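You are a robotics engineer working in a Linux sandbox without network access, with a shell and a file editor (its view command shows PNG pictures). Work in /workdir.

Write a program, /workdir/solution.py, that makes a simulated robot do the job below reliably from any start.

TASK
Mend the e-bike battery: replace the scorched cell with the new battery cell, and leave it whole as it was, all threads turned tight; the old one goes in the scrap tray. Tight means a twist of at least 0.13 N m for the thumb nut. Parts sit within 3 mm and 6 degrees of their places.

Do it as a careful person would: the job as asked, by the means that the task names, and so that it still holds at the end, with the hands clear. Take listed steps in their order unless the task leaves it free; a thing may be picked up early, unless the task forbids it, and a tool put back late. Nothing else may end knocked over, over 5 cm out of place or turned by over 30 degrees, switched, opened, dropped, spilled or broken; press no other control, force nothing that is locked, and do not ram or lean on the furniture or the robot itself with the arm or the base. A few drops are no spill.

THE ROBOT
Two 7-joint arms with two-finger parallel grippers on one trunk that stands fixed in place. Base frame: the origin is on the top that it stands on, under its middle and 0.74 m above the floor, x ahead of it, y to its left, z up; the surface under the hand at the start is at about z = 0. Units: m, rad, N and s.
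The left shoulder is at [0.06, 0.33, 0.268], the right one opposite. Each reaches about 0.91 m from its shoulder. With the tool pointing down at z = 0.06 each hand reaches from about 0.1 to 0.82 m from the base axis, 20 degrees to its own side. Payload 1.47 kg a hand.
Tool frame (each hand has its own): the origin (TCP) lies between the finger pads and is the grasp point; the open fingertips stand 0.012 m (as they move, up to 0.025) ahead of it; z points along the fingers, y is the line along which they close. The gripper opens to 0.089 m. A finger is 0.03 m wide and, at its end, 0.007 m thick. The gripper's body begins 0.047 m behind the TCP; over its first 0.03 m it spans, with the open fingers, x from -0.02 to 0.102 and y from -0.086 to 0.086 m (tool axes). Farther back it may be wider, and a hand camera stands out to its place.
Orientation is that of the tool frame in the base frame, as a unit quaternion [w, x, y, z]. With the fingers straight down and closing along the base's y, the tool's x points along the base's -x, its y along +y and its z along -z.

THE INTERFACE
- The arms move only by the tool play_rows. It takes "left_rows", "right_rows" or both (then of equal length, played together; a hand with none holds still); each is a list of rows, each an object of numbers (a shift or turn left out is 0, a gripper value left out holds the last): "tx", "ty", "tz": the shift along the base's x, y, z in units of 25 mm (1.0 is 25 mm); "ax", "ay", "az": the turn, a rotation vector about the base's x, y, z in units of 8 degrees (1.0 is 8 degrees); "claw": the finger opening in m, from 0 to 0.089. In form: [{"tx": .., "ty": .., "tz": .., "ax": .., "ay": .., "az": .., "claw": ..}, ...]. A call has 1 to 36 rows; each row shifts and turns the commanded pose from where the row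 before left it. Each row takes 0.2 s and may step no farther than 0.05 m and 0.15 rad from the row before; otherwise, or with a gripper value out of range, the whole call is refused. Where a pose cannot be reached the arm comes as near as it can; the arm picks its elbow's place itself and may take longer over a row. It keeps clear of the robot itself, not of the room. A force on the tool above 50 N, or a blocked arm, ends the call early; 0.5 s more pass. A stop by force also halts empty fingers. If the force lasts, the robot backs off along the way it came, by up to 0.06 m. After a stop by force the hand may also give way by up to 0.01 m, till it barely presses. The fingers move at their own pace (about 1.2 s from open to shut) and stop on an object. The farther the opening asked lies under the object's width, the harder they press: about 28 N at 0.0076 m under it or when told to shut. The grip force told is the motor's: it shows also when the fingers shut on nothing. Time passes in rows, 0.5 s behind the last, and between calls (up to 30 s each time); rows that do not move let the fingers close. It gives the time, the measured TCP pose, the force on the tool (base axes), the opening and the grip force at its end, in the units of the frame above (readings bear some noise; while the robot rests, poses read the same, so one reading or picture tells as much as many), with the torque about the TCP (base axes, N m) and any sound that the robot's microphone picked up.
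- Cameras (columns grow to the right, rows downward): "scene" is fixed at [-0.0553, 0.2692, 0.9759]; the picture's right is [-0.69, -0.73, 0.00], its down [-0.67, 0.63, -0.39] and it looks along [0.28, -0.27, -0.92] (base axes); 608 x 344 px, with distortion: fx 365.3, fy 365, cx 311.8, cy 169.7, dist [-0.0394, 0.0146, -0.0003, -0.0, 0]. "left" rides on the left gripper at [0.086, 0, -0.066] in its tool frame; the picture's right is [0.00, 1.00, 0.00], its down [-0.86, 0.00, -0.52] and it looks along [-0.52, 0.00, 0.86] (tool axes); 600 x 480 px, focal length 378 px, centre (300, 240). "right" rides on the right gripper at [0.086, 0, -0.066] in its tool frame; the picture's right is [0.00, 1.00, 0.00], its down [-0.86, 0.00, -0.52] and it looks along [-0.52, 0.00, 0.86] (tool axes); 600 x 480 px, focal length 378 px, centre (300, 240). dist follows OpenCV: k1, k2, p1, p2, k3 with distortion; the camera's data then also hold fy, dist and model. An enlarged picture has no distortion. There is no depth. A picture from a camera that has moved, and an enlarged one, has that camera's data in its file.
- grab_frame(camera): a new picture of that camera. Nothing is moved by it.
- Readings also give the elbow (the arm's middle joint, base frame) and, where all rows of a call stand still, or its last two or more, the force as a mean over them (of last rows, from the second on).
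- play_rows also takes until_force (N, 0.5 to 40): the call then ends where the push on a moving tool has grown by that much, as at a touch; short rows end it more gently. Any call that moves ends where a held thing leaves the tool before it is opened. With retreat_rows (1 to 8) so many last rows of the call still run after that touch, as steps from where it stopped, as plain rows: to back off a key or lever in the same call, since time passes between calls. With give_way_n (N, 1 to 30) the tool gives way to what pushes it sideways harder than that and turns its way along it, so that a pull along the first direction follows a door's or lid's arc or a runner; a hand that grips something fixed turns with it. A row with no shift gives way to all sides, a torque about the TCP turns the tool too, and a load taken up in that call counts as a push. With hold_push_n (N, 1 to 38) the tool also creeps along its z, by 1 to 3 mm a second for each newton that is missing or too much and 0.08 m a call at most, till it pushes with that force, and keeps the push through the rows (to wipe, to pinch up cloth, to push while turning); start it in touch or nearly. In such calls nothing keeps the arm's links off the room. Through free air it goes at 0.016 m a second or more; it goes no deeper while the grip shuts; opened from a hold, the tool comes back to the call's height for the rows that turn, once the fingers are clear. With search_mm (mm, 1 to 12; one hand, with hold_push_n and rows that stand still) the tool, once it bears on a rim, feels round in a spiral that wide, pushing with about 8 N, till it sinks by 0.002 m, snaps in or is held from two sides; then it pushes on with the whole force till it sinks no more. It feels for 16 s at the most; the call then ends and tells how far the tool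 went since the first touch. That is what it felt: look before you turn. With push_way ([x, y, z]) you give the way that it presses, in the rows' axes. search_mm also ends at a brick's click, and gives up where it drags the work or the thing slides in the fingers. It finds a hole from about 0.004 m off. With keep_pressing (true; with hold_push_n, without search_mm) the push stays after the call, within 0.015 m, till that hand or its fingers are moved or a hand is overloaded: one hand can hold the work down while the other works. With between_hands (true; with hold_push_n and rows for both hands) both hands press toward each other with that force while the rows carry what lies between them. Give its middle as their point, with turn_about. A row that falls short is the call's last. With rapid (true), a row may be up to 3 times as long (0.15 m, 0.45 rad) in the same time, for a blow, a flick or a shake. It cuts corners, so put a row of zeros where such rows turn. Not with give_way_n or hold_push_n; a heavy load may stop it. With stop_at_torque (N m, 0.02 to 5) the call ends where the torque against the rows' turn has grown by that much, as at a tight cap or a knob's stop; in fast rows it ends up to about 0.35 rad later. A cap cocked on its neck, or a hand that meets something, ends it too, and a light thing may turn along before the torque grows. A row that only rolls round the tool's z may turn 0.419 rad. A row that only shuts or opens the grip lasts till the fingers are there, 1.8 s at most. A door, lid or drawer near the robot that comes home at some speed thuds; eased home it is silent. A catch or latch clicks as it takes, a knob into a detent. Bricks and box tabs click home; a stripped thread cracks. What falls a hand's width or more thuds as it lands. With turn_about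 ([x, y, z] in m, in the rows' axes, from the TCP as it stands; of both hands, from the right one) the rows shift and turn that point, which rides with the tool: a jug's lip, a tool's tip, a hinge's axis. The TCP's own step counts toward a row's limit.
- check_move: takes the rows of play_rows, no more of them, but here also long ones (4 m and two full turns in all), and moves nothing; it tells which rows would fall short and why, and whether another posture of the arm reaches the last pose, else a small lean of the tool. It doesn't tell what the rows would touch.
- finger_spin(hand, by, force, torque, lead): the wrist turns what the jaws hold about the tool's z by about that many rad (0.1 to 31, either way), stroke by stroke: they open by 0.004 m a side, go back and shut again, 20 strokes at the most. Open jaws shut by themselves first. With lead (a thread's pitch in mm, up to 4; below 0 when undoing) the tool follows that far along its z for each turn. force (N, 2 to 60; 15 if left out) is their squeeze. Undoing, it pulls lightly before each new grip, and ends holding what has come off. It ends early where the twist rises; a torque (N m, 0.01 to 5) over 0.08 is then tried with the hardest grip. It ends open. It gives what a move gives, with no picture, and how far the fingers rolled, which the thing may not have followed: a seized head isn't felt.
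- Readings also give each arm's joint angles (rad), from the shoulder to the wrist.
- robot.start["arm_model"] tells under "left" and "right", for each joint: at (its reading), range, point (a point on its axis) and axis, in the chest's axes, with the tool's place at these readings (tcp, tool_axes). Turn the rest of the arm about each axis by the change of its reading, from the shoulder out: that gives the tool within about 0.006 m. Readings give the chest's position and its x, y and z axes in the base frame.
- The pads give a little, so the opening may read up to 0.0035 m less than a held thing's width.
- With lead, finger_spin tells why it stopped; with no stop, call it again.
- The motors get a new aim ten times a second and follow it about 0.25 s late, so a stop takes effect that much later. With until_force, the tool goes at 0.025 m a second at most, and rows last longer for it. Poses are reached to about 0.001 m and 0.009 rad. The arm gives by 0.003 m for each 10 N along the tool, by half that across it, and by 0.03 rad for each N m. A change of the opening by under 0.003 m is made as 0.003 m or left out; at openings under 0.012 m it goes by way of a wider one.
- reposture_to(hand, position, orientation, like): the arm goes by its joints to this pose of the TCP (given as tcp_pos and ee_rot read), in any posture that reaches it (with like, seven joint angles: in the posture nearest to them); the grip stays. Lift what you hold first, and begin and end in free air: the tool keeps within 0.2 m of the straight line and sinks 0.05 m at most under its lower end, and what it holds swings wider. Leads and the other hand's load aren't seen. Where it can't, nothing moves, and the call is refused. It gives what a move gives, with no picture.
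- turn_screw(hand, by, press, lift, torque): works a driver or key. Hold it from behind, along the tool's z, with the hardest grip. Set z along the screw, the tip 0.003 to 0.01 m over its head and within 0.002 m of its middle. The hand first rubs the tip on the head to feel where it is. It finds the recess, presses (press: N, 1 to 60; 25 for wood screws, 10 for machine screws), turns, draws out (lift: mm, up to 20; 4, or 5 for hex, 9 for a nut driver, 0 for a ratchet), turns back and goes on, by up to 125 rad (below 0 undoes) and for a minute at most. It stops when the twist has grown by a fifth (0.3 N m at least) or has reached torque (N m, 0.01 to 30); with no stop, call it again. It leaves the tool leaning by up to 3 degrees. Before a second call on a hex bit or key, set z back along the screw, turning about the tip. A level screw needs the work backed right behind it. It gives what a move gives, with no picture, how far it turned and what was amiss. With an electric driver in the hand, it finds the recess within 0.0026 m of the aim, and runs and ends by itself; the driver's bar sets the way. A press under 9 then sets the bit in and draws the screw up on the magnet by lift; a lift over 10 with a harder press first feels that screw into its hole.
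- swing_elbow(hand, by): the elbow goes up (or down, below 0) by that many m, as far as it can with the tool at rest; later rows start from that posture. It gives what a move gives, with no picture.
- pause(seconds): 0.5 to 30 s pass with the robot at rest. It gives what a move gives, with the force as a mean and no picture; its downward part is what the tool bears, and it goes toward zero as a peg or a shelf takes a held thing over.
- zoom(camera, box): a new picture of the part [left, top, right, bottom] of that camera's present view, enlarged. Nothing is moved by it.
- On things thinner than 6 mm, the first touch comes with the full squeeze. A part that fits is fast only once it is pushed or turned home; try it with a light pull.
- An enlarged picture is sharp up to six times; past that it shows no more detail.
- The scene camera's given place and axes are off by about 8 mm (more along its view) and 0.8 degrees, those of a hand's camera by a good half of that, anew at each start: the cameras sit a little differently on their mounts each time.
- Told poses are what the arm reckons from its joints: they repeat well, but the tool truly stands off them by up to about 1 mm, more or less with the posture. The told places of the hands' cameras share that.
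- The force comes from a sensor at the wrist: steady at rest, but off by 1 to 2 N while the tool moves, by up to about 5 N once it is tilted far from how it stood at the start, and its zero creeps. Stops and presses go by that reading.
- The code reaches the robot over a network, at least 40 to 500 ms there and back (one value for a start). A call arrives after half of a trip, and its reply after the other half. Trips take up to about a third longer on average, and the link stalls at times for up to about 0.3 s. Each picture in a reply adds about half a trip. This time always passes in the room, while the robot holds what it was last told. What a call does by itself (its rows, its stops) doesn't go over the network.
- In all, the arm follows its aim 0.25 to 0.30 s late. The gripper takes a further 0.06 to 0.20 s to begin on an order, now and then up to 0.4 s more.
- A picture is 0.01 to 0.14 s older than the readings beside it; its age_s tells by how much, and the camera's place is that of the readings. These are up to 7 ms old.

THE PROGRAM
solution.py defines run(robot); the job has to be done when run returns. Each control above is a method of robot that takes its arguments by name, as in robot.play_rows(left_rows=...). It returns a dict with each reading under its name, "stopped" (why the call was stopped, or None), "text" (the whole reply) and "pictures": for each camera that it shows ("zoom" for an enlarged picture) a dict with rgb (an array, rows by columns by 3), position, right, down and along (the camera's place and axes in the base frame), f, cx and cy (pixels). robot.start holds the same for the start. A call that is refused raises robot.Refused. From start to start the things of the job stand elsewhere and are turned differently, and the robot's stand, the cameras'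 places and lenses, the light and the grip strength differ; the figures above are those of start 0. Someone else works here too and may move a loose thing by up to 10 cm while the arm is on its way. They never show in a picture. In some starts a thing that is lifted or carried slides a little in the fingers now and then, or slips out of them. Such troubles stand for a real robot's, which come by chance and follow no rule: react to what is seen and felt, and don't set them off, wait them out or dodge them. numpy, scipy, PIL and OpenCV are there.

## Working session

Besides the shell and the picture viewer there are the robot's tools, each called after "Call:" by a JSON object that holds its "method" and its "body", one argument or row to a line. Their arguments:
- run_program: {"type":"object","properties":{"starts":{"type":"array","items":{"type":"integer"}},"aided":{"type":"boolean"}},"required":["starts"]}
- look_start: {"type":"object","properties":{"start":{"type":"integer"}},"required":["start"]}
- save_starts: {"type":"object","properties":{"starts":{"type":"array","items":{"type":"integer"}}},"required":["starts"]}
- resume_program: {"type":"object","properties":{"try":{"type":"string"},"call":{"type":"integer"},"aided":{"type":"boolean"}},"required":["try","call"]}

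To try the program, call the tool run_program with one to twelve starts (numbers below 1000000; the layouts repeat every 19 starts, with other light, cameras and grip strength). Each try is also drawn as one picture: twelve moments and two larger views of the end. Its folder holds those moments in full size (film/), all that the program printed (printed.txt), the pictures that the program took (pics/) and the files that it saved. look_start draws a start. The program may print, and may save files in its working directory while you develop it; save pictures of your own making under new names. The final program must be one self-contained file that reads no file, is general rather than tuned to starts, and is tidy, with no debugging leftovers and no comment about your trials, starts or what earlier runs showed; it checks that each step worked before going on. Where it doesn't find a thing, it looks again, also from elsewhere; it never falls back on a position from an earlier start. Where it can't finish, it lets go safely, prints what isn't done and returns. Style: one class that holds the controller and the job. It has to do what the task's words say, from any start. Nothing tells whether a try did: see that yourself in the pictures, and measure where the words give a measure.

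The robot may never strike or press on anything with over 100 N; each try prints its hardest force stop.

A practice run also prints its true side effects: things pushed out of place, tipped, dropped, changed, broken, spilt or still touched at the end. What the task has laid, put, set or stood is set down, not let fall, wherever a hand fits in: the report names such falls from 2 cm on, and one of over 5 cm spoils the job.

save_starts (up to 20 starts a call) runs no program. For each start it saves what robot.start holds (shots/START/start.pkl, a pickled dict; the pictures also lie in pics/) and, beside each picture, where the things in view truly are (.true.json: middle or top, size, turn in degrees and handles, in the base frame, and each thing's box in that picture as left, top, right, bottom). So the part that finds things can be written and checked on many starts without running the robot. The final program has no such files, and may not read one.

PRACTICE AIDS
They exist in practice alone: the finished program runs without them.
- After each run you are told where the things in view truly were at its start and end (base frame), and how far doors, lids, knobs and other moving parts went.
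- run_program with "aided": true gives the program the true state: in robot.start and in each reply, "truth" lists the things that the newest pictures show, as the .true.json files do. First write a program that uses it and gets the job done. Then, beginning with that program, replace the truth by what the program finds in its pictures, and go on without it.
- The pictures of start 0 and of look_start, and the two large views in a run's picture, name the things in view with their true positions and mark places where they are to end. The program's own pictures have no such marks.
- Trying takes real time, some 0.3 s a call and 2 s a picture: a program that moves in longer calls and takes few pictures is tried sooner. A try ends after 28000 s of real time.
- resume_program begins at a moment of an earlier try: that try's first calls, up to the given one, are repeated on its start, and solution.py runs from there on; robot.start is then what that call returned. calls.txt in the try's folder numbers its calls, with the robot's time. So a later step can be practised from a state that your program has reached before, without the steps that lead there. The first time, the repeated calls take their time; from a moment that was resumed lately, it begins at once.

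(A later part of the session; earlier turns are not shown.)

```bash
cd /workdir && cat src/c_vision.py
```

```text
    # ---- Seeing ----

    def snapshot(self, hand, picture):
        """A picture with the tool's pose, and with its colours told relative to those of the blue table."""
        told = Rotation.from_matrix(np.stack([picture[key] for key in ('right', 'down', 'along')], 1)).as_matrix()
        tool = told @ LENS_AXES.T
        light = np.log(cv2.GaussianBlur(picture['rgb'].astype(np.float32), (0, 0), 0.9) + 4)
        tone = np.dstack([light[..., 0] - light[..., 1], light[..., 2] - light[..., 1], light.mean(axis=2)])
        some = tone[::4, ::4].reshape(-1, 3)
        some = some[some[:, 2] > 3.5]
        if hand not in self.table_tone:
            blueness = some[:, 1] - some[:, 0]
            self.table_tone[hand] = np.median(some[blueness > np.percentile(blueness, 95) - 0.1], axis=0)
        for _ in range(3):
            alike = np.linalg.norm(some[:, :2] - self.table_tone[hand][:2], axis=1) < 0.08
            if alike.mean() > 0.03:
                self.table_tone[hand] = np.median(some[alike], axis=0)
        return dict(hand=hand, rgb=picture['rgb'], tone=tone - self.table_tone[hand], tool=tool,
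                    tcp=picture['position'] - tool @ LENS_PLACE[hand], width=self.reading[hand + '_grip_width'],
                    f=picture['f'], centre=np.array([picture['cx'], picture['cy']]) - 0.5)

    def lens(self, hand, error=None):
        """The camera's true place and axes in the tool frame."""
        error = self.lens_error[hand] if error is None else error
        return LENS_PLACE[hand] + LENS_AXES @ error[:3], LENS_AXES @ Rotation.from_rotvec(error[3:]).as_matrix()

    def calibrate(self, views):
        """Find how a camera sits on its mount from where the open fingertips show in its pictures."""
        hand, top = views[0]['hand'], 260
        grey = np.percentile([view['rgb'][top:].max(axis=2) for view in views], 70, axis=0).astype(np.float32)
        dark = cv2.resize(grey, None, fx=4, fy=4) < 0.62 * np.median(grey[:40])
        labels = ndimage.label(ndimage.binary_opening(dark, iterations=6))[0]
        marks = []
        for side, column in ((-1, 80), (1, 520)):
            rows, columns = np.nonzero(labels == labels[4 * 170, 4 * column])
            end = np.sort(rows)[30]
            inner = side * np.sort(side * columns[rows < end + 400])[30]
            marks.append(np.array([inner + 0.5, end + 0.5]) / 4 + [-0.5, top - 0.5])

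        def misfit(error):
            origin, lens_axes = self.lens(hand, error)
            view = dict(views[0], origin=origin, axes=lens_axes)
            shown = [np.diag(self.project(view, np.array([PAD_EDGE, FINGER_END]) * [1, side, 1])) for side in (-1, 1)]
            return np.r_[np.ravel(np.subtract(shown, marks)) / 0.5, error[:3] / 0.003, error[3:] / 0.005]

        error = least_squares(misfit, np.zeros(6), x_scale=0.001).x
        if np.linalg.norm(error[:3]) < 0.02:
            self.lens_error[hand] = error

    def develop(self, view):
        """Give a snapshot the camera's true pose and the mask of what the fingers leave free, and map it."""
        origin, lens_axes = self.lens(view['hand'])
        view.update(origin=view['tcp'] + view['tool'] @ origin, axes=view['tool'] @ lens_axes, masks={})
        free = np.ones(view['rgb'].shape[:2], np.uint8)
        for spans in hand_boxes(view['width'] - 0.001)[0]:
            pixels = self.project(view, box(spans) @ view['tool'].T + view['tcp'])
            cv2.fillConvexPoly(free, cv2.convexHull(pixels.clip(-5000, 5000).astype(np.int32)), 0)
        view['free'] = free.astype(np.float32)
        self.carve(view)
        return view

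    def grab(self):
        return self.snapshot(self.hand, self.call('grab_frame', camera=self.hand)['pictures'][self.hand])

    def look(self):
        """Take a picture with the hand in free air, which also tells finely where the hand stands."""
        view = self.develop(self.grab())
        self.follow(view)
        return view

    @staticmethod
    def project(view, points):
        local = (points - view['origin']) @ view['axes']
        return local[..., :2] / np.maximum(local[..., 2:], 1e-4) * view['f'] + view['centre']

    @staticmethod
    def sample(image, pixels):
        return ndimage.map_coordinates(image, [pixels[..., 1], pixels[..., 0]], order=1)

    def mask(self, view, colour):
        """How surely each pixel has a colour, from 0 to 1. A plus joins colours."""
        if '+' in colour:
            return np.minimum(1, sum(self.mask(view, part) for part in colour.split('+')))
        if colour not in view['masks']:
            red, blue, light = np.moveaxis(view['tone'], -1, 0)
            off_table = ramp(np.hypot(red, blue), 0.09, 0.16)
            hue, depth = np.degrees(np.arctan2(blue + 0.17, red - 0.22)), np.hypot(blue + 0.17, red - 0.22)

            def tinted(middle, spread, least):
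                return ramp(np.abs(wrap(hue - middle)), spread + 4, spread - 4) * ramp(depth, least - 0.1, least + 0.1)

            view['masks'][colour] = (view['free'] * {
                'table': lambda: (1 - off_table) * ramp(light, -1.5, -1.3),
                'grey': lambda: off_table * ramp(depth, 0.2, 0.14) * ramp(blue, -0.23, -0.2) * ramp(light, -1.7, -1.5),
                'green': lambda: tinted(-165, 35, 0.4),
                'red': lambda: tinted(0, 25, 0.33),
                'orange': lambda: tinted(-46, 18, 0.4),
                'brass': lambda: np.maximum(tinted(-78, 24, 0.2), off_table * ramp(light, 0.45, 0.65)),
                'wood': lambda: tinted(-48, 20, 0.3) * ramp(light, -1.4, -1.2),
                'brown': lambda: tinted(-45, 35, 0.17) * ramp(light, 0.0, -0.2),
            }[colour]()).astype(np.float32)
        return view['masks'][colour]

    def carve(self, view):
        """Lower the height map to the rays along which the view sees bare table, or the flat wooden block."""
        for colour, level, holes in (('table', 0, 1), ('wood', 0.03, 25)):
            bare = cv2.morphologyEx((self.mask(view, colour) > 0.5).astype(np.uint8), cv2.MORPH_OPEN, np.ones((3, 3)))
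            _, labels, patches, _ = cv2.connectedComponentsWithStats(bare)
            bare = (bare * (patches[labels, cv2.CC_STAT_AREA] > 2500)).astype(np.float32)
            bare = cv2.erode(cv2.dilate(bare, np.ones((holes, holes))), np.ones((holes + 6, holes + 6)))
            for z in np.arange(level, CLUTTER_TOP, 0.01):
                higher = (self.heights > z + 0.005) & (self.heights < WALL)
                pixels = self.project(view, np.c_[self.grid[higher], np.full(higher.sum(), z)])
                self.heights[higher] = np.where(self.sample(bare, pixels) > 0.9, z, self.heights[higher])

    def candidates(self, name, views, near, radius):
        """Places within a radius, at the height and tilt of near, where the views show a thing's colours."""
        thing, step = THINGS[name], 0.004
        points = block(np.maximum(np.subtract(thing['size'], 0.008), 0), step)
        colours = np.where(('cell' in name) & (points[:, 2] > thing['size'][2] / 2 - RED_END), 'red', thing['colour'])
        points = placed(points, pose((0, 0, near[2]), 0, near[4]))
        layers = np.linspace(points[:, 2].min(), points[:, 2].max(), 1 + 2 * (np.ptp(points[:, 2]) > 0.03))
        layer = np.abs(points[:, 2:] - layers).argmin(axis=1)
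        rim = int(np.abs(points[:, :2]).max() / step) + 8
        count = int(radius / step) + rim
        grid = near[:2] + step * (np.moveaxis(np.indices((2 * count + 1,) * 2), 0, -1) - count)
        parts = []
        for index, colour in sorted(set(zip(layer, colours))):
            inside = points[(layer == index) & (colours == colour)]
            level = np.dstack([grid, np.full(grid.shape[:2], inside[:, 2].mean())])
            hits, misses = (sum(self.sample(self.mask(view, shade), self.project(view, level)) for view in views)
                            for shade in (colour, 'table'))
            parts.append((inside, ((hits - 2 * misses) / (hits + 2 * misses + 0.3)).astype(np.float32)))
        yaws = [0] if thing['round'] and not near[4] else range(0, 360 if near[4] else 180, 4)
        scores = np.zeros((len(yaws), *grid.shape[:2]))
        for score, yaw in zip(scores, yaws):
            for inside, evidence in parts:
                body = np.zeros((2 * rim + 1,) * 2, np.float32)
                body[tuple((placed(inside, pose((0, 0, 0), yaw))[:, :2] / step + rim).round().astype(int).T)] = 1
                ring = cv2.dilate(body, np.ones((11, 11))) - cv2.dilate(body, np.ones((5, 5)))
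                score += (cv2.filter2D(evidence, -1, body / body.sum())
                          - cv2.filter2D(np.maximum(evidence, 0), -1, 0.7 * ring / ring.sum())) / len(parts)
        best = np.where(np.linalg.norm(grid - near[:2], axis=2) <= radius, scores.max(axis=0), -1)
        for _ in range(5):
            peak = np.unravel_index(best.argmax(), best.shape)
            if best[peak] < 0.12:
                return
            yaw = yaws[scores[:, peak[0], peak[1]].argmax()]
            yield pose((*grid[peak], near[2]), near[3] + wrap(yaw - near[3], 360 if near[4] else 180), near[4])
            best[np.linalg.norm(grid - grid[peak], axis=2) < max(0.03, thing['size'][0] / 3)] = -1

    @staticmethod
    def outlines(name):
        """The convex pieces that show a thing's pose: their corners, and 1 if its colour is inside, else -1."""
        size = THINGS[name]['size']
        if THINGS[name]['round']:
            turns = np.linspace(0, 2 * np.pi, 20, endpoint=False)
            ends = (0.6, 1) if 'nut' in name else (-1, 1)
            return [(np.array([[np.cos(a), np.sin(a), end] for a in turns for end in ends]) * size / 2, 1)]
        plates = [(block(PLATE_SIZE) + [x, 0, size[2] / 2], -1) for x in PLATES if name == 'bar']
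        return [(block(size), 1)] + plates

    def edges(self, view, name, at, reach):
        """Points of a thing's outline in view, with the normals there and where along them the edge is seen."""
        on_red = 'cell' in name and self.in_tray(at)
        colour = THINGS[name]['colour'] + '+red' * ('cell' in name and not on_red)
        half = np.divide(THINGS[name]['size'], 2)
        nearest = placed(np.clip((view['origin'] - at[:3]) @ axes(at), -half, half), at)
        towards = Rotation.align_vectors([nearest - view['origin']], [[0, 0, 1]])[0].as_matrix()
        found = []
        for corners, sign in self.outlines(name):
            flat = self.project(dict(view, axes=towards), placed(corners, at)).astype(np.float32)
            loop = corners[cv2.convexHull(flat, clockwise=False, returnPoints=False)[:, 0]]
            for start, end in zip(loop, np.roll(loop, -1, axis=0)):
                count = int(np.linalg.norm(end - start) / 0.002) + 1
                found += [(start + (end - start) * (k + 0.5) / count, (end - start) * sign) for k in range(count)]
        points, runs = np.moveaxis(np.array(found), 1, 0)
        pixels = self.project(view, placed(points, at))
        tangents = self.project(view, placed(points + 1e-3 * runs, at)) - pixels
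        normals = tangents[:, ::-1] * [1, -1] / (np.linalg.norm(tangents, axis=1)[:, None] + 1e-12)
        probes = pixels[:, None] + normals[:, None] * np.arange(-reach, reach + 1)[:, None]
        shown = (self.sample(view['free'], probes).min(axis=1) > 0.99) & (points[:, 2] < (half[2] - RED_END if on_red else 1))
        profile = self.sample(self.mask(view, colour), probes[shown])
        sharp = (profile[:, :2].max(axis=1) > 0.7) & (profile[:, -2:].min(axis=1) < 0.3)
        offsets = np.where(sharp, profile.sum(axis=1) - reach - 0.5, np.nan)
        return points[shown], normals[shown], pixels[shown] + normals[shown] * offsets[:, None]

    def fit(self, name, views, at, in_hand=False, aloft=False, with_ends=False):
        """Fit a thing's outline to the views. Gives its pose and the share of the outline that they bear out."""
        x, y, z, yaw, tilt = np.diag([1, 1, 1, 300, 300])
        ways = [pose(axes(at)[:, 0])] if in_hand else [x, y] + [yaw] * bool(at[4] or not THINGS[name]['round'])
        if in_hand or aloft:
            ways += [z, tilt]
        for reach in (12, 8, 5, 4):
            edges = [self.edges(view, name, at, reach) for view in views]

            def misfit(change):
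                return np.concatenate([
                    ((self.project(view, placed(points, at + change @ ways)) - seen) * normals).sum(axis=1)
                    for view, (points, normals, seen) in zip(views, edges)])

            change = least_squares(lambda change: np.r_[np.nan_to_num(misfit(change)), change / 0.01],
                                   np.zeros(len(ways)), loss='soft_l1', x_scale=0.001).x
            borne = np.abs(misfit(change)) < 2.5
            at = at + change @ ways
        shares = [borne.sum() / max(len(borne), 12)]
        if with_ends:
            ends = np.abs(np.concatenate([points[:, 0] for points, _, _ in edges])) > THINGS[name]['size'][0] / 2 - 1e-4
            shares.append(1.5 * borne[ends].sum() / max(ends.sum(), 6))
        return at, min(shares)

    def likeliest(self, name, views, places):
        """Of some poses of a thing, the one whose outline the views bear out best."""
        def support(place):
            seen = np.concatenate([self.edges(view, name, place, 9)[2][:, 0] for view in views])
            return np.isfinite(seen).sum() - 5 * np.isnan(seen).sum()

        return max(places, key=support)

    def sag(self, view, at):
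        """How far the top of the held cover lies under a pose, going by how wide it looks row by row."""
        _, width, height = THINGS['cover']['size']
        grey, depths = ndimage.median_filter(self.mask(view, 'grey')[:220], (1, 9)) > 0.5, []
        for row in range(0, 220, 5):
            left, right = 300 - np.argmin(grey[row, 300::-1]), 300 + np.argmin(grey[row, 300:])
            if left < 280 and right > 320:
                ray = view['axes'] @ np.r_[[(left + right) / 2, row] - view['centre'], view['f']]
                depths.append(at[2] + height / 2 - view['origin'][2] - ray[2] * width / (right - left))
        return np.median(depths) if len(depths) > 10 else 0.0

    def sunk(self, view, at):
        """How far along its axis a cell lies under a pose, going by where its red end begins. None if unseen."""
        spine, heights = axes(at)[:, 2], np.arange(-0.012, 0.05, 0.0005)
        side = np.cross(spine, np.cross(view['origin'] - at[:3], spine))
        if np.linalg.norm(side) < 0.4 * np.linalg.norm(view['origin'] - at[:3]):
            return None
        line = at[:3] + side / np.linalg.norm(side) * CELL['size'][0] / 2 + heights[:, None] * spine
        red = self.sample(self.mask(view, 'red'), self.project(view, line)) > 0.5
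        starts = [k for k in range(8, len(red) - 12) if red[k:k + 12].all() and not red[k - 8:k].any()]
        return CELL['size'][2] / 2 - RED_END - heights[starts[0]] if starts else None
```

```bash
cd /workdir && cat src/d_plan.py
```

```text
    # ---- Finding things ----

    def on_battery(self, place, margin=0.0):
        along, across = (place[:2] - self.battery[:2]) @ axes(self.battery)[:2, :2]
        return abs(along) < 0.16 + margin and abs(across) < 0.028 + margin

    def in_tray(self, place):
        tray = self.places.get('tray')
        return tray is not None and (np.abs((place - tray)[:3] @ axes(tray))[:2] < [0.05, 0.038]).all()

    def seated(self, name):
        """Whether a part is in its own place on the battery, or nearly."""
        if name not in self.seats:
            return name != 'new cell'
        place, seat = self.places[name], self.seats[name]
        return apart(place, seat) < 0.008 and abs(place[2] - seat[2]) < 0.02 and abs(place[4]) < 10

    def rests(self, name, near, anywhere):
        """The ways in which a thing may lie around a place, each with a test of where that can be, and whether aloft."""
        (length, width, height), lying = THINGS[name]['size'], abs(near[4]) > 45
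        twins = [place for other, place in self.places.items() if other != name and THINGS[other] is THINGS[name]]
        tops = self.tops([name, *(other for other in THINGS if THINGS[other]['round'])])
        tops[tops == THINGS['tray']['size'][2]] = TRAY_FLOOR

        def lies_at(level, place):
            under = tops[self.footprint(name, place, -0.003)]
            borne = (under == level).any() and (length > 0.2 or (under <= level).mean() > 0.8)
            return borne and (level or not self.on_battery(place)) and all(apart(place, twin) > 0.012 for twin in twins)

        if name in SEATS and name not in self.seats:
            yield pose((*near[:2], SEATS[name][1]), near[3]), lambda place: self.battery is None or self.on_battery(place), False
            return
        if name in SEATS and (anywhere or self.on_battery(near)):
            seat = self.on_axis(*SEATS[name])
            yield shifted(seat, yaw=180 * round((near[3] - seat[3]) / 180)), lambda place: apart(place, seat) < 0.02 + length / 4, False
        if name in self.places and name not in self.lost and near[2] > (width if lying else height) / 2 + 0.003:
            yield pose(near, near[3], near[4] * lying), lambda place: apart(place, near) < 0.02 + length / 2, True
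        for level in np.unique(tops) if anywhere else [0]:
            yield pose((*near[:2], level + height / 2), near[3]), functools.partial(lies_at, level), level > 0
            if 'cell' in name:
                yield pose((*near[:2], level + width / 2), near[3], -90), functools.partial(lies_at, level), level > 0

    def settled(self, name, place):
        """The pose in which a long thing comes to rest on what stands under it."""
        body, tops = block(THINGS[name]['size'], 0.008), self.tops([name])
        leaning = (pose(place, place[3], tilt) for tilt in sorted(range(-40, 41), key=abs))
        return min((raised(at, self.floor(at, body, tops) - at[2]) for at in leaning), key=lambda at: at[2])

    def in_sight(self, name, place, views):
        """Whether nothing that is known to stand on the table hides a place from all of the views."""
        ground = self.ground((name, 'old cell'), 0)
        rays = (np.linspace(raised(place, THINGS[name]['size'][2] / 2)[:3], view['origin'], 80) for view in views)
        return any((ground[map_cells(ray[:, :2])] < np.maximum(ray[:, 2], 0.035)).all() for ray in rays)

    def spot(self, name, views, near, radius):
        """The likeliest pose of a thing within a radius of a place, and how well the views bear it out."""
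        boxy, best = not THINGS[name]['round'], (None, 0)

        def fit(start, aloft):
            if boxy and aloft:
                start = self.settled(name, self.fit(name, views, start, aloft=True)[0])
            at, share = self.fit(name, views, start, with_ends=boxy)
            return at, share - 0.08 * aloft

        for rest, possible, aloft in self.rests(name, near, anywhere=radius > 0.2 and name in self.seats):
            fits = [fit(start, aloft) for start in (*self.candidates(name, views, rest, radius), rest)
                    if possible(start) and (name not in self.places or self.in_sight(name, start, views))]
            for at, _ in fits[:3] if boxy and len(views) < 3 else ():
                along = [shifted(at, by * THINGS[name]['size'][0] * axes(at)[:, 0]) for by in np.arange(-20, 21) / 60]
                fits.append(fit(self.likeliest(name, views, along), aloft))
            best = max([best, *fits], key=lambda found: found[1])
            if best[1] > 0.85:
                return best
        if boxy and name in self.fallen and best[1]:
            at, share = self.fit(name, views, best[0], aloft=True, with_ends=True)
            if share > best[1] + 0.15:
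                return at, share - 0.15
        return best

    def lookout(self, x, y, tilt):
        return pose((x, y, SAFE_HEIGHT), bearing([x, y] - self.posts[self.hand]) - 180, tilt)

    def sightings(self, name):
        """Search for a thing: from where the hand is, then from the lookouts of both hands."""
        near, views, first = self.places.get(name, pose((0.3, 0.05, 0))), [], self.hand
        if 'cell' in name and name in self.seats and self.on_battery(near):
            yield self.cell_in_seat(name)
        if name in self.places:
            yield self.spot(name, [self.look()], near, 0.3 if name in self.lost else 0.14)
        for hand in sorted(LENS_PLACE, key=lambda hand: hand != first):
            self.work_with(hand)
            for lookout in sorted(LOOKOUTS[hand] + MORE_LOOKOUTS[hand], key=lambda spot: apart(near, spot)):
                if self.approach([[self.lookout(*lookout)]]):
                    views.append(self.look())
                    yield self.spot(name, views[-2:], near, 0.3 if name in self.places and len(views) < 4 else 0.8)

    def find(self, name):
        """Update a thing's place from the first sighting that is sure or as expected, or else from the best one."""
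        hand, place, best = self.hand, None, 0.4
        expected = None if name in self.lost else self.places.get(name)
        for at, share in self.sightings(name):
            if share > best:
                place, best = at, share
                if best > 0.58 or expected is not None and apart(at, expected) < 0.008:
                    break
        self.work_with(hand)
        self.places[name] = self.must(place, f'the {name} is nowhere to be seen')
        self.heights[self.footprint(name, place, 0.03) & (self.heights == WALL)] = 0

    def survey(self):
        """Look the table over with both hands, map it and find the battery, the tray and the new cell."""
        shots = [self.snapshot(hand, self.robot.start['pictures'][hand]) for hand in LENS_PLACE]
        self.work_with('right')
        for hand in ('left', 'right'):
            self.work_with(hand)
            self.move(THINGS['cover']['opening'])
            for lookout in LOOKOUTS[hand]:
                self.move(self.lookout(*lookout), step=0.045, slack=0.1)
                shots.append(self.grab())
            self.calibrate([shot for shot in shots if shot['hand'] == hand])
        views = [self.develop(shot) for shot in shots]
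        table = np.zeros(MAP_SHAPE, np.uint8)
        cv2.fillConvexPoly(table, cv2.convexHull(cv2.findNonZero((self.heights == 0).astype(np.uint8))), 1)
        self.heights[(table == 0) & ((self.grid[..., 0] > 0.56) | (np.abs(self.grid[..., 1]) > 0.57))] = WALL
        for post in ([0, 0], *self.posts.values()):
            around = np.linalg.norm(self.grid - post, axis=2) < 0.13
            self.heights[around] = np.minimum(self.heights[around], 0.03)
        for name in ('cover', 'tray', 'new cell'):
            place, share = self.spot(name, views, pose((0.3, 0.05, 0), -90), 0.8)
            if share > 0.3:
                self.places[name] = place
            else:
                self.find(name)
            self.heights[self.footprint(name, self.places[name], 0.02)] = 0
            if name == 'cover':
                self.set_battery(self.places[name])

    def set_battery(self, middle):
        self.battery = pose((*middle[:2], 0), middle[3])
        self.places.update({name: self.on_axis(*seat) for name, seat in FIXTURES.items()})

    def on_axis(self, along, height):
        return pose(placed(np.array([along, 0, height]), self.battery), self.battery[3])

    def inspect_row(self):
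        """Look at the open row from the side. Gives the view and how much of a colour each cell shows at a height."""
        self.work_with('right')
        views = [self.on_axis(0, 0.19) + pose(side * out * axes(self.battery)[:, 1], -90 * side)
                 for out in (0.05, 0.01) for side in (1, -1)]
        self.must(self.approach([view] for view in views), 'the cells cannot be looked at')
        view = self.look()
        side = np.sign((view['origin'] - self.battery[:3]) @ axes(self.battery)[:, 1])

        def share(colour, low, high):
            patch = box([(-0.003, 0.003), (side * 0.0102, side * 0.0102), (low, high)], 0.001)
            points = placed(patch + CELL_SITES[:, None, None] * [1, 0, 0], self.battery)
            return self.sample(self.mask(view, colour), self.project(view, points)).mean(axis=1)

        return view, share

    def cell_in_seat(self, name):
        """A sighting of a cell at the scorched one's site; its red end tells how deep it sits."""
        seat = pose((*self.seats[name][:2], CELL_HEIGHT), self.battery[3])
        view, share = self.inspect_row()
        sunk = self.sunk(view, seat)
        if sunk is None or share(THINGS[name]['colour'], 0.04, 0.054)[self.site] < 0.4:
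            return None, 0
        return raised(seat, -sunk), 1

    # ---- Keeping clear ----

    def footprint(self, name, place, margin=0.0):
        corners = placed(block(np.add(THINGS[name]['size'], 2 * margin)), place)
        cells = ((corners[:, :2] - MAP_CORNER) / MAP_STEP).round().astype(np.int32)[:, ::-1]
        return cv2.fillConvexPoly(np.zeros(MAP_SHAPE, np.uint8), cv2.convexHull(np.ascontiguousarray(cells)), 1) > 0

    def tops(self, ignore=()):
        """How high the known things reach, as a map."""
        tops = [placed(block(THINGS[name]['size']), place)[:, 2].max().round(4) * self.footprint(name, place)
                for name, place in self.places.items() if name not in ignore]
        return np.max([np.zeros(MAP_SHAPE), *tops], axis=0)

    def ground(self, ignore=(), margin=2):
        """How high whatever stands on the table reaches, with a margin of some map cells all round."""
        heights = np.maximum(self.heights, self.tops(ignore))
        for post in ([0, 0], *self.posts.values()):
            heights[np.linalg.norm(self.grid - post, axis=2) < POST + 0.01 * margin] = CLUTTER_TOP
        return ndimage.maximum_filter(heights, 2 * margin + 1)

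    def parts_on_battery(self):
        return tuple(name for name, place in self.places.items() if self.on_battery(place))

    def hull(self, width):
        """Points of the hand and of what it holds, in the tool frame."""
        points = [filled(sum(hand_boxes(width), []))]
        if self.held:
            thing = THINGS[self.held['name']]
            load = block(np.add(thing['size'], 0 if thing['round'] else [0.01, 0.01, 0]), 0.012)
            points.append((placed(load, self.load_pose()) - self.aim[:3]) @ tool_axes(self.aim))
        return np.concatenate(points)

    @staticmethod
    def floor(tool, hull, ground):
        """How low the TCP can go at a pose."""
        points = hull @ tool_axes(tool).T
        return (ground[map_cells(points[:, :2] + tool[:2])] - points[:, 2]).max()

    def within_reach(self, tool, spare=0.0):
        """A rough test of whether the wrist is neither too near to the shoulder nor too far, nor fully wound."""
        wrist = backed(tool, WRIST)[:3] - [*self.posts[self.hand], SHOULDER]
        return (np.hypot(*wrist[:2]) > 0.2 + spare and np.linalg.norm(wrist) < 0.73 - spare
                and abs(wrap(tool[3] - self.radial_yaw(tool))) < 178 - 600 * spare)

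    def clear(self, path, hull, ground):
        """Whether the hand stays in the arm's reach and above the ground along a path."""
        tools = path[:1] + [tool for leg in zip(path, path[1:]) for tool in self.between(*leg, 0.015, 8)]
        return all(self.within_reach(tool) and self.floor(tool, hull, ground) < tool[2] + 0.001 for tool in reversed(tools))

    def travel_costs(self, hull, ground, tilt):
        """For each yaw and each node of a coarse map, the cost of getting there by a short, low way within reach."""
        nodes, rim = self.grid[::NODE, ::NODE], 70
        padded, tolls = np.pad(ground, rim, 'edge'), []
        for yaw in YAWS:
            tool = pose((0, 0, 0), yaw, tilt)
            points = hull @ tool_axes(tool).T
            points = points[np.argsort(points[:, 2])]
            cells, lowest = np.unique((points[:, :2] / MAP_STEP / 2).round().astype(int) * 2 + rim, axis=0, return_index=True)
            floor = np.zeros(nodes.shape[:2], np.float32)
            for (i, j), z in zip(cells, points[lowest, 2]):
                np.maximum(floor, padded[i:i + MAP_SHAPE[0]:NODE, j:j + MAP_SHAPE[1]:NODE] - z, out=floor)
            climb = (np.maximum(floor + points[0, 2] - (0 if self.held else 0.1), 0) / 0.05) ** 2
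            wrists = nodes + backed(tool, WRIST)[:2]
            x, y = np.moveaxis(wrists - self.posts[self.hand], -1, 0)
            cramped = np.min([np.linalg.norm(wrists - post, axis=2) for post in self.posts.values()], axis=0) < 0.23
            stretch = np.hypot(np.hypot(x, y), floor + 0.03 + backed(tool, WRIST)[2] - SHOULDER)
            tolls.append(1 + climb + 0.3 * ndimage.maximum_filter(climb, 3) + 30 * cramped
                         + 30 * (stretch > 0.7) + 300 * (np.abs(yaw - bearing((x, y)) + 180) > 170))
        tolls, costs = np.array(tolls, np.float32), np.full(np.shape(tolls), np.inf, np.float32)
        costs[node_at(self.aim)] = 0
        for _ in range(100):
            costs = np.minimum(costs, ndimage.minimum_filter(costs, 3) + tolls)
        return costs

    def cheapest_way(self, goal, costs):
        """The smoothed chain of poses that leads from the hand to a goal at the least cost."""
        chain, home = [np.array(node_at(goal))], node_at(self.aim)
        while 0 < costs[tuple(chain[-1])] < np.inf:
            around = (chain[-1] + box([(-1, 1)] * 3).astype(int)).clip(0, np.subtract(costs.shape, 1))
            chain.append(around[np.argmin(costs[tuple(around.T)] + 0.01 * np.linalg.norm(around - home, axis=1))])
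        chain = ndimage.uniform_filter1d(np.array(chain[::-1], float), 3, axis=0, mode='nearest')
        tilts = np.linspace(self.aim[4], goal[4], len(chain))
        return [self.aim, *(pose((*(MAP_CORNER + NODE * MAP_STEP * node[1:]), 0), np.interp(node[0], range(len(YAWS)), YAWS), tilt)
                            for node, tilt in zip(chain[1:-1], tilts[1:])), goal]

    def headroom(self):
        """The gap to keep under the hand and its load; a tall load may slide down in the fingers."""
        return 0.032 if self.held and THINGS[self.held['name']]['size'][2] > 0.05 else 0.015

    def lifted(self, corners, hull, ground):
        """Poses a row apart through the corners of a way. A load rises late and sinks early, so it is carried low.

        Where the way begins or ends close beside something tall, it passes that without a margin.
        """
        start, goal, legs = corners[0], corners[-1], np.diff(corners, axis=0)
        rows = np.maximum(np.linalg.norm(legs[:, :2], axis=1) / self.pace(), np.linalg.norm(legs[:, 3:], axis=1) / TURN)
        marks = np.r_[0, np.cumsum(rows + 1e-6)]
        samples = np.linspace(0, marks[-1], 2 * int(np.ceil(marks[-1])) + 1)
        tools = np.stack([np.interp(samples, marks, values) for values in np.transpose(corners)], 1)
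        roomy, tight = (np.array([self.floor(tool, hull, heights) for tool in tools])
                        for heights in (ground, ndimage.minimum_filter(ground, 7)))
        beside = (roomy > tight + 0.1) & (roomy > 0.16)
        beside = np.logical_and.accumulate(beside) | np.logical_and.accumulate(beside[::-1])[::-1]
        low = np.array([self.floor(tool, hull, np.where(ground < 0.12, ground, 0)) for tool in tools])
        needs = ndimage.maximum_filter1d(np.where(beside, np.maximum(tight, low), roomy) + self.headroom(), 5)
        if not self.held:
            needs = np.maximum(needs, np.linspace(start[2], goal[2], len(needs))).clip(TRAVEL_HEIGHT * (apart(start, goal) > 0.02))
        needs[[0, -1]] = np.maximum(needs[[0, -1]], [start[2], goal[2]])
        tools[:, 2] = np.minimum(np.maximum.accumulate(needs), np.maximum.accumulate(needs[::-1])[::-1])
        return [*tools[::2], goal]

    def routes(self, goal, hull, ground, costs):
        """Ways from the hand's pose to a goal. The straight one comes first unless it has to climb."""
        straight = self.lifted([self.aim, goal], hull, ground)
        level = max(tool[2] for tool in straight) < max(straight[0][2], straight[-2][2]) + 0.03
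        if level:
            yield straight
        yield self.lifted(self.cheapest_way(goal, costs((self.aim[4] + goal[4]) // 10 * 5)), hull, ground)
        if not level:
            yield straight

    def reachable(self, path):
        """The robot's own word on a path: True, False, or None if its last pose is beyond the arm altogether."""
        rows = next(rows for rows in (self.rows(path, 0.05 * k, 20 * k) for k in range(1, 20)) if len(rows) <= 36)
        text = self.call('check_move', **{self.hand + '_rows': rows})['text']
        return None if 'no clear posture' in text else 'fall short' not in text

    def clear_works(self, works, ignore, opening):
        """Those of the works, lists of poses, along which the hand touches nothing; the tightest come last.

        The things named in ignore are no obstacle to the fingers, which are taken to be at the given opening.
        """
        hull, body, tight = self.hull(opening), filled(hand_boxes(0)[1]), []
        grounds = [(self.ground(ignore, margin), self.ground((), margin)) for margin in (0, 1)]

        def fits(work, some, whole):
            return self.clear(work, hull, some) and self.clear(work, body, whole) and self.clear(work[:1], hull, whole)

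        for work in works:
            work = [shifted(tool, yaw=self.unwound(work[0])[3] - work[0][3]) for tool in work]
            if fits(work, *grounds[1]):
                yield work
            else:
                tight.append(work)
        yield from (work for work in tight if fits(work, *grounds[0]))

    def approach(self, works, ignore=(), opening=None):
        """Go to the start of the first work that is clear and in reach, and give that work.

        On the way, the hand keeps above any place that the tray or the new cell may have been moved to.
        """
        if any(apart(self.aim, post) < 0.2 for post in self.posts.values()):
            self.make_room()
        hull, ground = self.hull(self.sensed('grip_width')), self.ground()
        wary = np.max([ground] + [THINGS[name]['size'][2] * self.footprint(name, place, 0.1) for name, place
                                  in self.places.items() if name in ('tray', 'new cell') and name not in ignore], axis=0)
        costs = functools.lru_cache(lambda tilt: self.travel_costs(hull, wary, tilt))
        for work in self.clear_works(works, ignore, opening or self.sensed('grip_width')):
            for way in self.routes(work[0], hull, wary, costs):
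                path = way[:-2:len(way) // 16 + 1] + way[-2:] + work[1:]
                verdict = self.reachable(path)
                if verdict is not None and self.ease_elbow(path):
                    verdict = self.reachable(path)
                if verdict:
                    self.move(way[0], None, *way[1:-1], None, way[-1])
                    return work
                if verdict is None:
                    break
        return None

    def make_room(self):
        """If the arm is hemmed in and cannot rise, shift it sideways to where it can."""
        hull, ground = self.hull(self.sensed('grip_width')), self.ground((), 0)
        for step in sorted(box([(-0.06, 0.06), (-0.06, 0.06), (0, 0)], 0.03), key=np.linalg.norm):
            aside = shifted(self.aim, step)
            if (not step.any() or self.clear([self.aim, aside], hull, ground)) and self.reachable([aside, raised(aside, 0.05)]):
                self.move(aside, slack=0.1)
                return

    def free_places(self, name, tilt=0.0):
        """Places on the table to set a thing down at, best first: roomy, away from loose things and not far off."""
        thing, ground = THINGS[name], self.ground()
        length, width, height = np.ptp(placed(block(thing['size']), pose((0, 0, 0), 0, tilt)), axis=0)
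        if 'nut' in name and self.on_battery(self.places['bar']):
            for lane in itertools.islice(self.free_places('bar'), 1):
                ground = np.maximum(ground, 0.01 * self.footprint('bar', lane, 0.02))
        loose = np.any([self.footprint(*entry) for entry in self.places.items() if not self.on_battery(entry[1])], axis=0)
        for end in {'new cell', 'tray'} & set(self.places):
            loose[map_cells(np.linspace(self.places[end][:2], self.battery[:2], 50))] = True
        room, leeway, sky = (ndimage.distance_transform_edt(free) * MAP_STEP for free in (ground == 0, ~loose, ground < 0.12))
        merit = ramp(room - width / 2, 0, 0.06) + 0.6 * ramp(leeway, 0, 0.15) + 0.5 * ramp(sky, 0.03, 0.16)
        merit[room < width / 2 + 0.015] = -np.inf
        spots = self.grid[::2, ::2].reshape(-1, 2)
        spots = spots[(np.abs(np.linalg.norm(spots - self.posts['right'], axis=1) - 0.45) < 0.16) & (spots[:, 0] > 0.1)
                      & (np.linalg.norm(spots - self.posts['left'], axis=1) > 0.23)]
        yaws = self.battery[3] + np.arange(-180, 180, 15)
        spines = np.linspace(-0.5, 0.5, 15)[:, None] * (length - width) * [[axes(pose((0, 0, 0), yaw))[:2, 0]] for yaw in yaws]
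        wrists = spots[:, None] - self.posts[self.hand] + [
            backed(self.tool_for(pose((0, 0, 0), yaw, tilt)), WRIST)[:2] for yaw in yaws]
        wound = np.abs(wrap(yaws - self.held['twist'] - bearing(np.moveaxis(wrists, -1, 0)) + 180))
        askew = wound if thing['round'] else np.abs(yaws - self.battery[3])
        worth = (merit[map_cells(spots[:, None, None] + spines)].min(axis=2) - 9 * ramp(wound, 110, 170) - askew / 400
                 - 4 * ramp(np.abs(np.linalg.norm(wrists, axis=2) - 0.45), 0.17, 0.24)
                 - 0.75 * sum(np.linalg.norm(spots - end[:2], axis=1) for end in (self.battery, self.aim))[:, None])
        hull, laden = filled(sum(hand_boxes(thing['opening']), [])), self.hull(self.held['opening'])
        tried = [self.load_pose()] if tilt else []

        def can_be_taken(grip):
            work = [self.unwound(backed(grip, 0.08)), self.unwound(grip)]
            return (all(self.within_reach(tool, 0.03) for tool in work) and self.clear(work, hull, ground)
                    and (not tilt or self.reachable(work)))

        for index in np.argsort(-worth, axis=None)[:(worth > -5).sum()]:
            place = pose((*spots[index // len(yaws)], height / 2), yaws[index % len(yaws)], tilt)
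            grips = self.lying_grips(place, *LYING_GRIPS[0][:2]) if tilt else [[raised(place, thing['rise'] + thing['behind'])]]
            if (all(apart(place, other) > 0.04 or abs(wrap(place[3] - other[3])) > 40 for other in tried)
                    and (name != self.held['name'] or self.clear([raised(self.tool_for(place), 0.01)], laden, ground))
                    and any(can_be_taken(grip) for grip, in grips)):
                tried.append(place)
                yield place
```

```bash
cd /workdir && cat src/e_handle.py
```

```text
    # ---- Handling ----

    @staticmethod
    def must(outcome, trouble):
        if outcome is None or outcome is False:
            raise RuntimeError(trouble)
        return outcome

    def upright_grips(self, name, tilts=(0,), asides=(0,)):
        """Grips on a thing that stands; aside draws the pads off its middle, to keep them from what is behind it.

        A loose round thing is gripped twice, crosswise, where there is room; that centres it.
        """
        thing, place = THINGS[name], self.places[name]
        any_side = 'nut' in name or 'cell' in name and not self.seated(name)
        yaws = self.radial_yaw(place) + np.array(sorted(range(-165, 180, 15), key=abs)) if any_side else (
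            place[3] + np.array([0, 180]))
        for aside, tilt in itertools.product(asides, tilts):
            for twist, yaw in itertools.product((90, -90, 0) if any_side and not tilt and not aside else (0,), yaws):
                facing = pose(place, yaw, place[4] * np.cos(np.radians(yaw - place[3])))
                point = pose(placed(np.array([aside if tilt > 0 else -aside, 0, thing['rise']]), facing), yaw, tilt)
                grip = backed(point, thing['behind']) if thing['rise'] else raised(
                    point, finger_depth(0, tilt) - finger_depth(0, 0) + thing['behind'])
                yield [shifted(grip, yaw=-twist / 2), shifted(grip, yaw=twist / 2)] if twist else [grip]

    @staticmethod
    def lying_grips(place, ways, points):
        """Grips on a lying cell at points in its own frame, with the fingers just clear of the table."""
        place = pose(place, place[3] + 180 * (place[4] > 0), -90)
        for (turn, tilt), point in itertools.product(ways, points):
            height = place[2] - 0.0055 + finger_depth(CELL['size'][2 if turn % 180 else 1], tilt)
            yield [pose((*placed(np.array(point), place)[:2], height), place[3] + turn, tilt)]

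    def grip_works(self, name, choices):
        """Ways to take a thing: a viewpoint, a nearer one, the grips, the lift and the way out."""
        for grips in choices:
            first, last = grips[0], grips[-1]
            if any(apart(first, old) < 0.01 and abs(wrap(first[3] - old[3])) + abs(first[4] - old[4]) < 20 for old in self.spent):
                continue
            leaning = last[4] and not self.seated(name)
            lift = raised(last, 0.008 if leaning else 0.022)
            out = backed(lift, 0.05 if leaning else 0.01 * (THINGS[name]['size'][2] > 0.05))
            if THINGS[name]['round']:
                yield [backed(first, 0.08), backed(first, 0.04), *grips, lift, out]
                continue
            for up, ahead in ((0.11, 0.11), (0.16, 0.05), (0.2, 0)):
                yield [shifted(raised(first, up), ahead * axes(first)[:, 0]), raised(first, 0.11), *grips, lift, out]

    def same_place(self, name, place):
        known, thing = self.places[name], THINGS[name]
        turned = abs(wrap(place[3] - known[3])) > 2.5 and (not thing['round'] or abs(known[4]) > 45)
        return not turned and (np.abs((place - known)[:3] @ axes(known)) < np.multiply(thing['size'], 0.04) + 0.005).all()

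    def sight(self, name, grips):
        """Come up to a thing for one of the grips, looking twice on the way. Gives the work, aimed anew."""
        steady = False
        for _ in range(5):
            before = self.places[name]
            ignore = self.parts_on_battery() if self.seated(name) else (name, 'tray')[:1 + self.in_tray(before)]
            work = self.approach(self.grip_works(name, grips()), ignore)
            if work is None or 'cell' in name and self.seated(name):
                return work
            viewpoint = self.aim
            if not steady:
                self.find(name)
            change = self.places[name] - before
            self.must(bool(abs(change[4]) < 45), f'the {name} does not lie as it did')
            change[3:] *= [bool(before[4]) or not THINGS[name]['round'], 0]
            work = [tool + change for tool in work]
            moved, left = not self.same_place(name, before), apart(self.aim, viewpoint) > 0.01
            steady = left and not moved
            if moved or left or not self.reachable(work[1:]):
                continue
            self.move(work[1])
            place, share = self.fit(name, [self.look()], self.places[name])
            if share > 0.4 and self.same_place(name, place):
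                return work
        raise RuntimeError(f'the {name} does not stay in sight')

    def squeeze(self, name):
        """Shut the fingers on a thing, and give way to it if it is fixed. Tells whether it is a nut on its rim."""
        widths = THINGS[name]['size'][1:] if abs(self.places[name][4]) > 45 or 'nut' in name else THINGS[name]['size'][1]
        self.move(0.0)
        self.must(bool(np.abs(self.sensed('grip_width') - widths).min() < 0.004), f'the fingers missed the {name}')
        if self.seated(name):
            across = self.aim_axes[:, 1]
            self.move(shifted(self.aim, across * ((self.grab()['tcp'] - self.aim[:3]) @ across)))
        return 'nut' in name and self.sensed('grip_width') < 0.017

    def hold(self, name, opening, on_rim=False):
        """Note how the thing that the fingers are shut on sits in the hand. A twist means a grip by its ends."""
        place = self.places.pop(name)
        turn = wrap(place[3] - self.aim[3])
        twist = 90 * np.sign(turn) if abs(place[4]) > 45 and abs(abs(turn) - 90) < 45 else 0
        flipped = abs(turn) > 90 and not twist
        self.held = dict(name=name, offset=(place[:3] - self.aim[:3]) @ self.aim_axes * [1, 0, 1], twist=twist,
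                         tilt=self.aim[4] - (-place[4] if flipped else place[4]), opening=opening,
                         width=float(self.sensed('grip_width')), on_rim=on_rim)
        if flipped and name in self.seats and not THINGS[name]['round']:
            self.seats[name] = shifted(self.seats[name], yaw=180)

    def measure_load(self):
        """Look how the held thing sits in the hand; it may have slid."""
        name, view, place = self.held['name'], self.look(), self.load_pose()
        if name == 'cover':
            sag = self.sag(view, place) - 0.002
            self.must(bool(abs(sag) < 0.006), 'the cover has slid in the fingers')
            place = raised(place, -max(sag - 0.0015, 0))
        elif name == 'bar':
            place, share = self.fit(name, [view], place, in_hand=True)
            self.must(bool(share > 0.5), f'the {name} sits askew in the hand')
        elif name == 'new cell':
            place = raised(place, -max((self.sunk(view, place) or 0) - 0.001, 0))
        self.held.update(offset=(place[:3] - self.aim[:3]) @ self.aim_axes * [1, 0, 1], tilt=self.aim[4] - place[4])

    def pick(self, name, grips, opening):
        """Take a thing and lift it a little. Tells whether the working hand found a way to it."""
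        self.get_set(opening)
        work = self.sight(name, grips)
        if work is None:
            return False
        _, _, first, *second, lift, out = work
        seated = self.seated(name)
        self.spent += [first] * (not seated)
        self.move(backed(first, 0.036))
        self.must(self.move(first, step=0.005, until_force=4), f'the fingers met something on the way to the {name}')
        on_rim = self.squeeze(name)
        for grip in second:
            self.move(opening, grip, turn=20)
            if self.squeeze(name):
                self.move(opening, first, turn=20)
                self.squeeze(name)
                on_rim, lift, out = True, pose(lift, first[3]), pose(out, first[3])
            self.places[name][:2] = self.aim[:2]
            if not on_rim:
                self.fallen.discard(name)
        self.hold(name, opening, on_rim)
        if name not in self.seats:
            with contextlib.suppress(RuntimeError):
                self.measure_load()
            self.seats[name] = self.load_pose()
        self.must(self.move(raised(self.aim, lift[2] - first[2]), step=0.005, until_force=38), f'the {name} is stuck')
        self.move(self.aim + out - lift, step=0.02)
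        self.spent = []
        return True

    def fetch(self, name, tilt=0.0):
        """Take a thing with whichever hand and grip get at it, the plainest first."""
        thing = THINGS[name]
        if abs(self.places[name][4]) > 45:
            styles = [(lambda style=style: self.lying_grips(self.places[name], *style), opening)
                      for *style, opening in LYING_GRIPS]
        else:
            most, asides = (15, (0,)) if self.seated(name) else (thing['lean'], thing['asides'])
            tilts = dict.fromkeys(lean for lean in (tilt, 0, -15, 15, 30, -30, 45, -45) if abs(lean) <= most)
            grips = functools.partial(self.upright_grips, name, tilts, asides)
            styles = [(grips, thing['opening']), (grips, thing['size'][1] + 0.01)]
        for hand, style in itertools.product(('right', 'left'), styles):
            self.work_with(hand)
            if self.pick(name, *style):
                return
        self.spent = []
        raise RuntimeError(f'there is no way to the {name}')

    def let_go(self):
        """Open the fingers where they are and draw back."""
        name, opening = self.held['name'], self.held['opening']
        self.places[name], self.held = self.load_pose(), None
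        self.places[name][4] = 90 * round(self.places[name][4] / 90) * ('cell' in name)
        self.move(opening)
        self.move(backed(self.aim, 0.08 if THINGS[name]['round'] else 0.11), slack=0.05)

    def hover(self, places, ignore=()):
        """Carry the held thing over the first of the places that the hand gets to. Gives the work, if there is one."""
        goals = (self.tool_for(place) for place in places)
        height = self.headroom() + (0.025 if ignore else 0.005)
        return self.approach(([raised(goal, height), goal, backed(goal, 0.08), goal] for goal in goals),
                             ignore, self.held['opening'])

    def put(self, places, ignore=()):
        """Set the held thing down at the first of the places that the hand gets to. Tells whether there was one."""
        work = self.hover(places, ignore)
        if work is None:
            return False
        if self.touch_down(work[1]) > 0.003:
            self.touch_down(work[1], 8)
        self.let_go()
        return True

    def put_aside(self):
        """Set the held thing down on the table: upright, or a cell that was taken lying once more on its side."""
        name, lean = self.held['name'], self.held['tilt']
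        tilts = [0] if -50 < lean < 95 and not self.held['twist'] else []
        if abs(lean) > 25 and 'cell' in name:
            tilts.append(-90 * np.sign(lean))
        self.must(any(self.put(itertools.islice(self.free_places(name, tilt), 80)) for tilt in tilts),
                  f'there is no room for the {name}')
        self.find(name)

    def tip_over(self, quarters):
        """Turn the held nut over by quarter turns; for each it is set down with the hand leaning far back."""
        name, lean = self.held['name'], TIPPED - self.held['tilt']
        places = (pose((*place[:2], 0.016), self.radial_yaw(place) + off, lean)
                  for place in itertools.islice(self.free_places(name), 40) for off in (90, -90, 120, -120, 60, -60))
        self.must(self.put(places), f'there is no room to turn the {name} over')
        yaw = self.aim[3]
        self.find(name)
        if quarters > 1 and self.pick(name, lambda: [[pose(raised(self.places[name], NUT['behind']), yaw)]], NUT['opening']):
            self.tip_over(quarters - 1)

    def seat(self, works, slack):
        """Lower the held part into its seat, feeling round for it if it stands higher than slack.

        Gives the work that was used, or None if the hand found no way to the seat.
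        """
        name = self.held['name']
        work = self.approach(works, self.parts_on_battery(), self.held['opening'])
        if work is None:
            return None
        self.measure_load()
        goal = self.tool_for(pose(self.seats[name], work[0][3]))
        self.move(pose((*goal[:2], self.aim[2]), *goal[3:]))
        if self.touch_down(goal) > slack and self.touch_down(goal, 6) > slack:
            self.feel_for_hole()
            if self.aim[2] - goal[2] > slack or apart(self.aim, goal) > 0.006:
                self.move(pose((*self.aim[:2], work[0][2]), *self.aim[3:]), step=0.01)
                self.fallen.add(name)
                raise RuntimeError(f'the {name} does not go into its seat')
        return work

    def press_home(self):
        """Push the held cover down till it snaps in."""
        self.move(raised(self.aim, -0.03), step=0.003, slack=1, until_force=33)
        self.follow()
        self.must('snap' in self.reading['text'] or bool(self.load_pose()[2] < self.seats['cover'][2] + 0.0013),
                  'the cover does not snap in')

    def over_seat(self, yaw=None):
        """The poses of the hand with the held part just clear of the battery, and in its seat."""
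        name = self.held['name']
        seat = self.seats[name] if yaw is None else pose(self.seats[name], yaw)
        goal = self.tool_for(seat)
        bottom = (0.078 if 'cell' in name else 0.099) + self.headroom()
        return [raised(goal, bottom - seat[2] + THINGS[name]['size'][2] / 2), goal]

    # ---- The thumb nuts ----

    def stroke_works(self, place):
        """Ways to turn a nut: down to it at one end of a range of yaws, round to the other end, and up again."""
        grip = pose(raised(place, NUT['behind']), self.radial_yaw(place))
        for span, off in itertools.product((180, 120, 90, 60), sorted(range(-135, 136, 15), key=abs)):
            high, low = shifted(grip, yaw=off + span / 2), shifted(grip, yaw=off - span / 2)
            yield [raised(high, 0.03), high, low, raised(low, 0.03)]

    def stroke(self, start, end, **guard):
        """Take a new grip on a nut at one pose and turn it to another. Tells whether the turn ran to its end."""
        self.aim[2] += (self.sensed('tcp_pos')[2] - self.aim[2]) / 3
        self.move(0.028, pose(start, self.aim[3]), start, None, 0.0, *([] if guard else [end]), turn=23)
        self.must(bool(self.sensed('grip_width') > 0.017), 'the fingers missed the nut')
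        return not guard or self.move(end, **guard)

    def unscrew(self, name):
        """Turn a nut off its stud and end holding it."""
        self.work_with('right')
        self.get_set(NUT['opening'])
        _, high, low, _ = self.must(self.approach(self.stroke_works(self.places[name]), self.parts_on_battery()),
                                    f'there is no way to the {name}')
        self.look()
        self.move(pose((*self.places[name][:2], self.aim[2]), high[3]))
        self.must(self.move(pose((*self.aim[:2], high[2]), high[3]), step=0.005, until_force=4),
                  f'the fingers met something on the way to the {name}')
        self.squeeze(name)
        self.move(0.03, pose(self.aim, max(high[3] - 90, low[3])), turn=23)
        self.squeeze(name)
        loosened, self.seats[name] = name in self.seats, pose((*self.aim[:2], SEATS[name][1]))
        span, grip = high[3] - low[3], pose((*self.aim[:2], high[2]), low[3])
        rise = THREAD_PITCH * span / 360
        for count in range(int(2 * THREAD_LENGTH / rise)):
            self.stroke(raised(grip, count * rise), shifted(grip, (0, 0, (count + 1) * rise), span))
            if (loosened or count * rise > 0.85 * THREAD_LENGTH) and self.comes_off():
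                self.places[name] = raised(self.aim, -NUT['behind'])
                self.hold(name, NUT['opening'])
                self.move(raised(self.aim, 0.02), step=0.005)
                return
        raise RuntimeError(f'the {name} does not come off')

    def comes_off(self):
        """Pull lightly at the gripped nut and tell whether it follows."""
        start, height, force = self.aim.copy(), self.sensed('tcp_pos')[2], self.sensed('force')[2]
        self.move(raised(start, 0.004), None, None, slack=0.01)
        if self.sensed('tcp_pos')[2] - height > 0.0025 and self.sensed('force')[2] - force > -2.5:
            return True
        self.move(start)
        return False

    def screw_on(self, name):
        """Set the held nut on its stud, run it down and turn it tight. Tells whether it was done.

        A nut that is upside down finds no thread and drops over the stud; it is lifted off and turned over.
        """
        work = self.seat(self.stroke_works(self.seats[name]), THREAD_LENGTH + 0.0025)
        if work is None:
            return False
        if self.load_pose()[2] < self.seats[name][2] + 0.002:
            self.move(raised(self.aim, 0.025), step=0.005)
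            self.tip_over(2)
            return False
        self.places[name], self.held = self.seats[name], None
        self.run_down(name, *work[1:3], self.aim[2] - 0.0008)
        return True

    def run_down(self, name, high, low, height):
        span, seated = high[3] - low[3], high[2]
        fall, torques = THREAD_PITCH * span / 360, [0.24, 0.24, 0.21, 0.18]
        for _ in range(int(2 * THREAD_LENGTH / fall)):
            start, end = raised(high, height - seated), raised(low, max(height - fall - seated, 0))
            height = end[2]
            if self.stroke(start, end, turn=23, stop_at_torque=0.1):
                continue
            if not self.stroke(pose(end, high[3]), pose(end, high[3] - 60), turn=1.7, stop_at_torque=torques[0]):
                self.move(NUT['opening'], high, raised(high, 0.03), turn=15)
                return
            torques = torques[1:] or torques
        raise RuntimeError(f'the {name} does not get tight')
```

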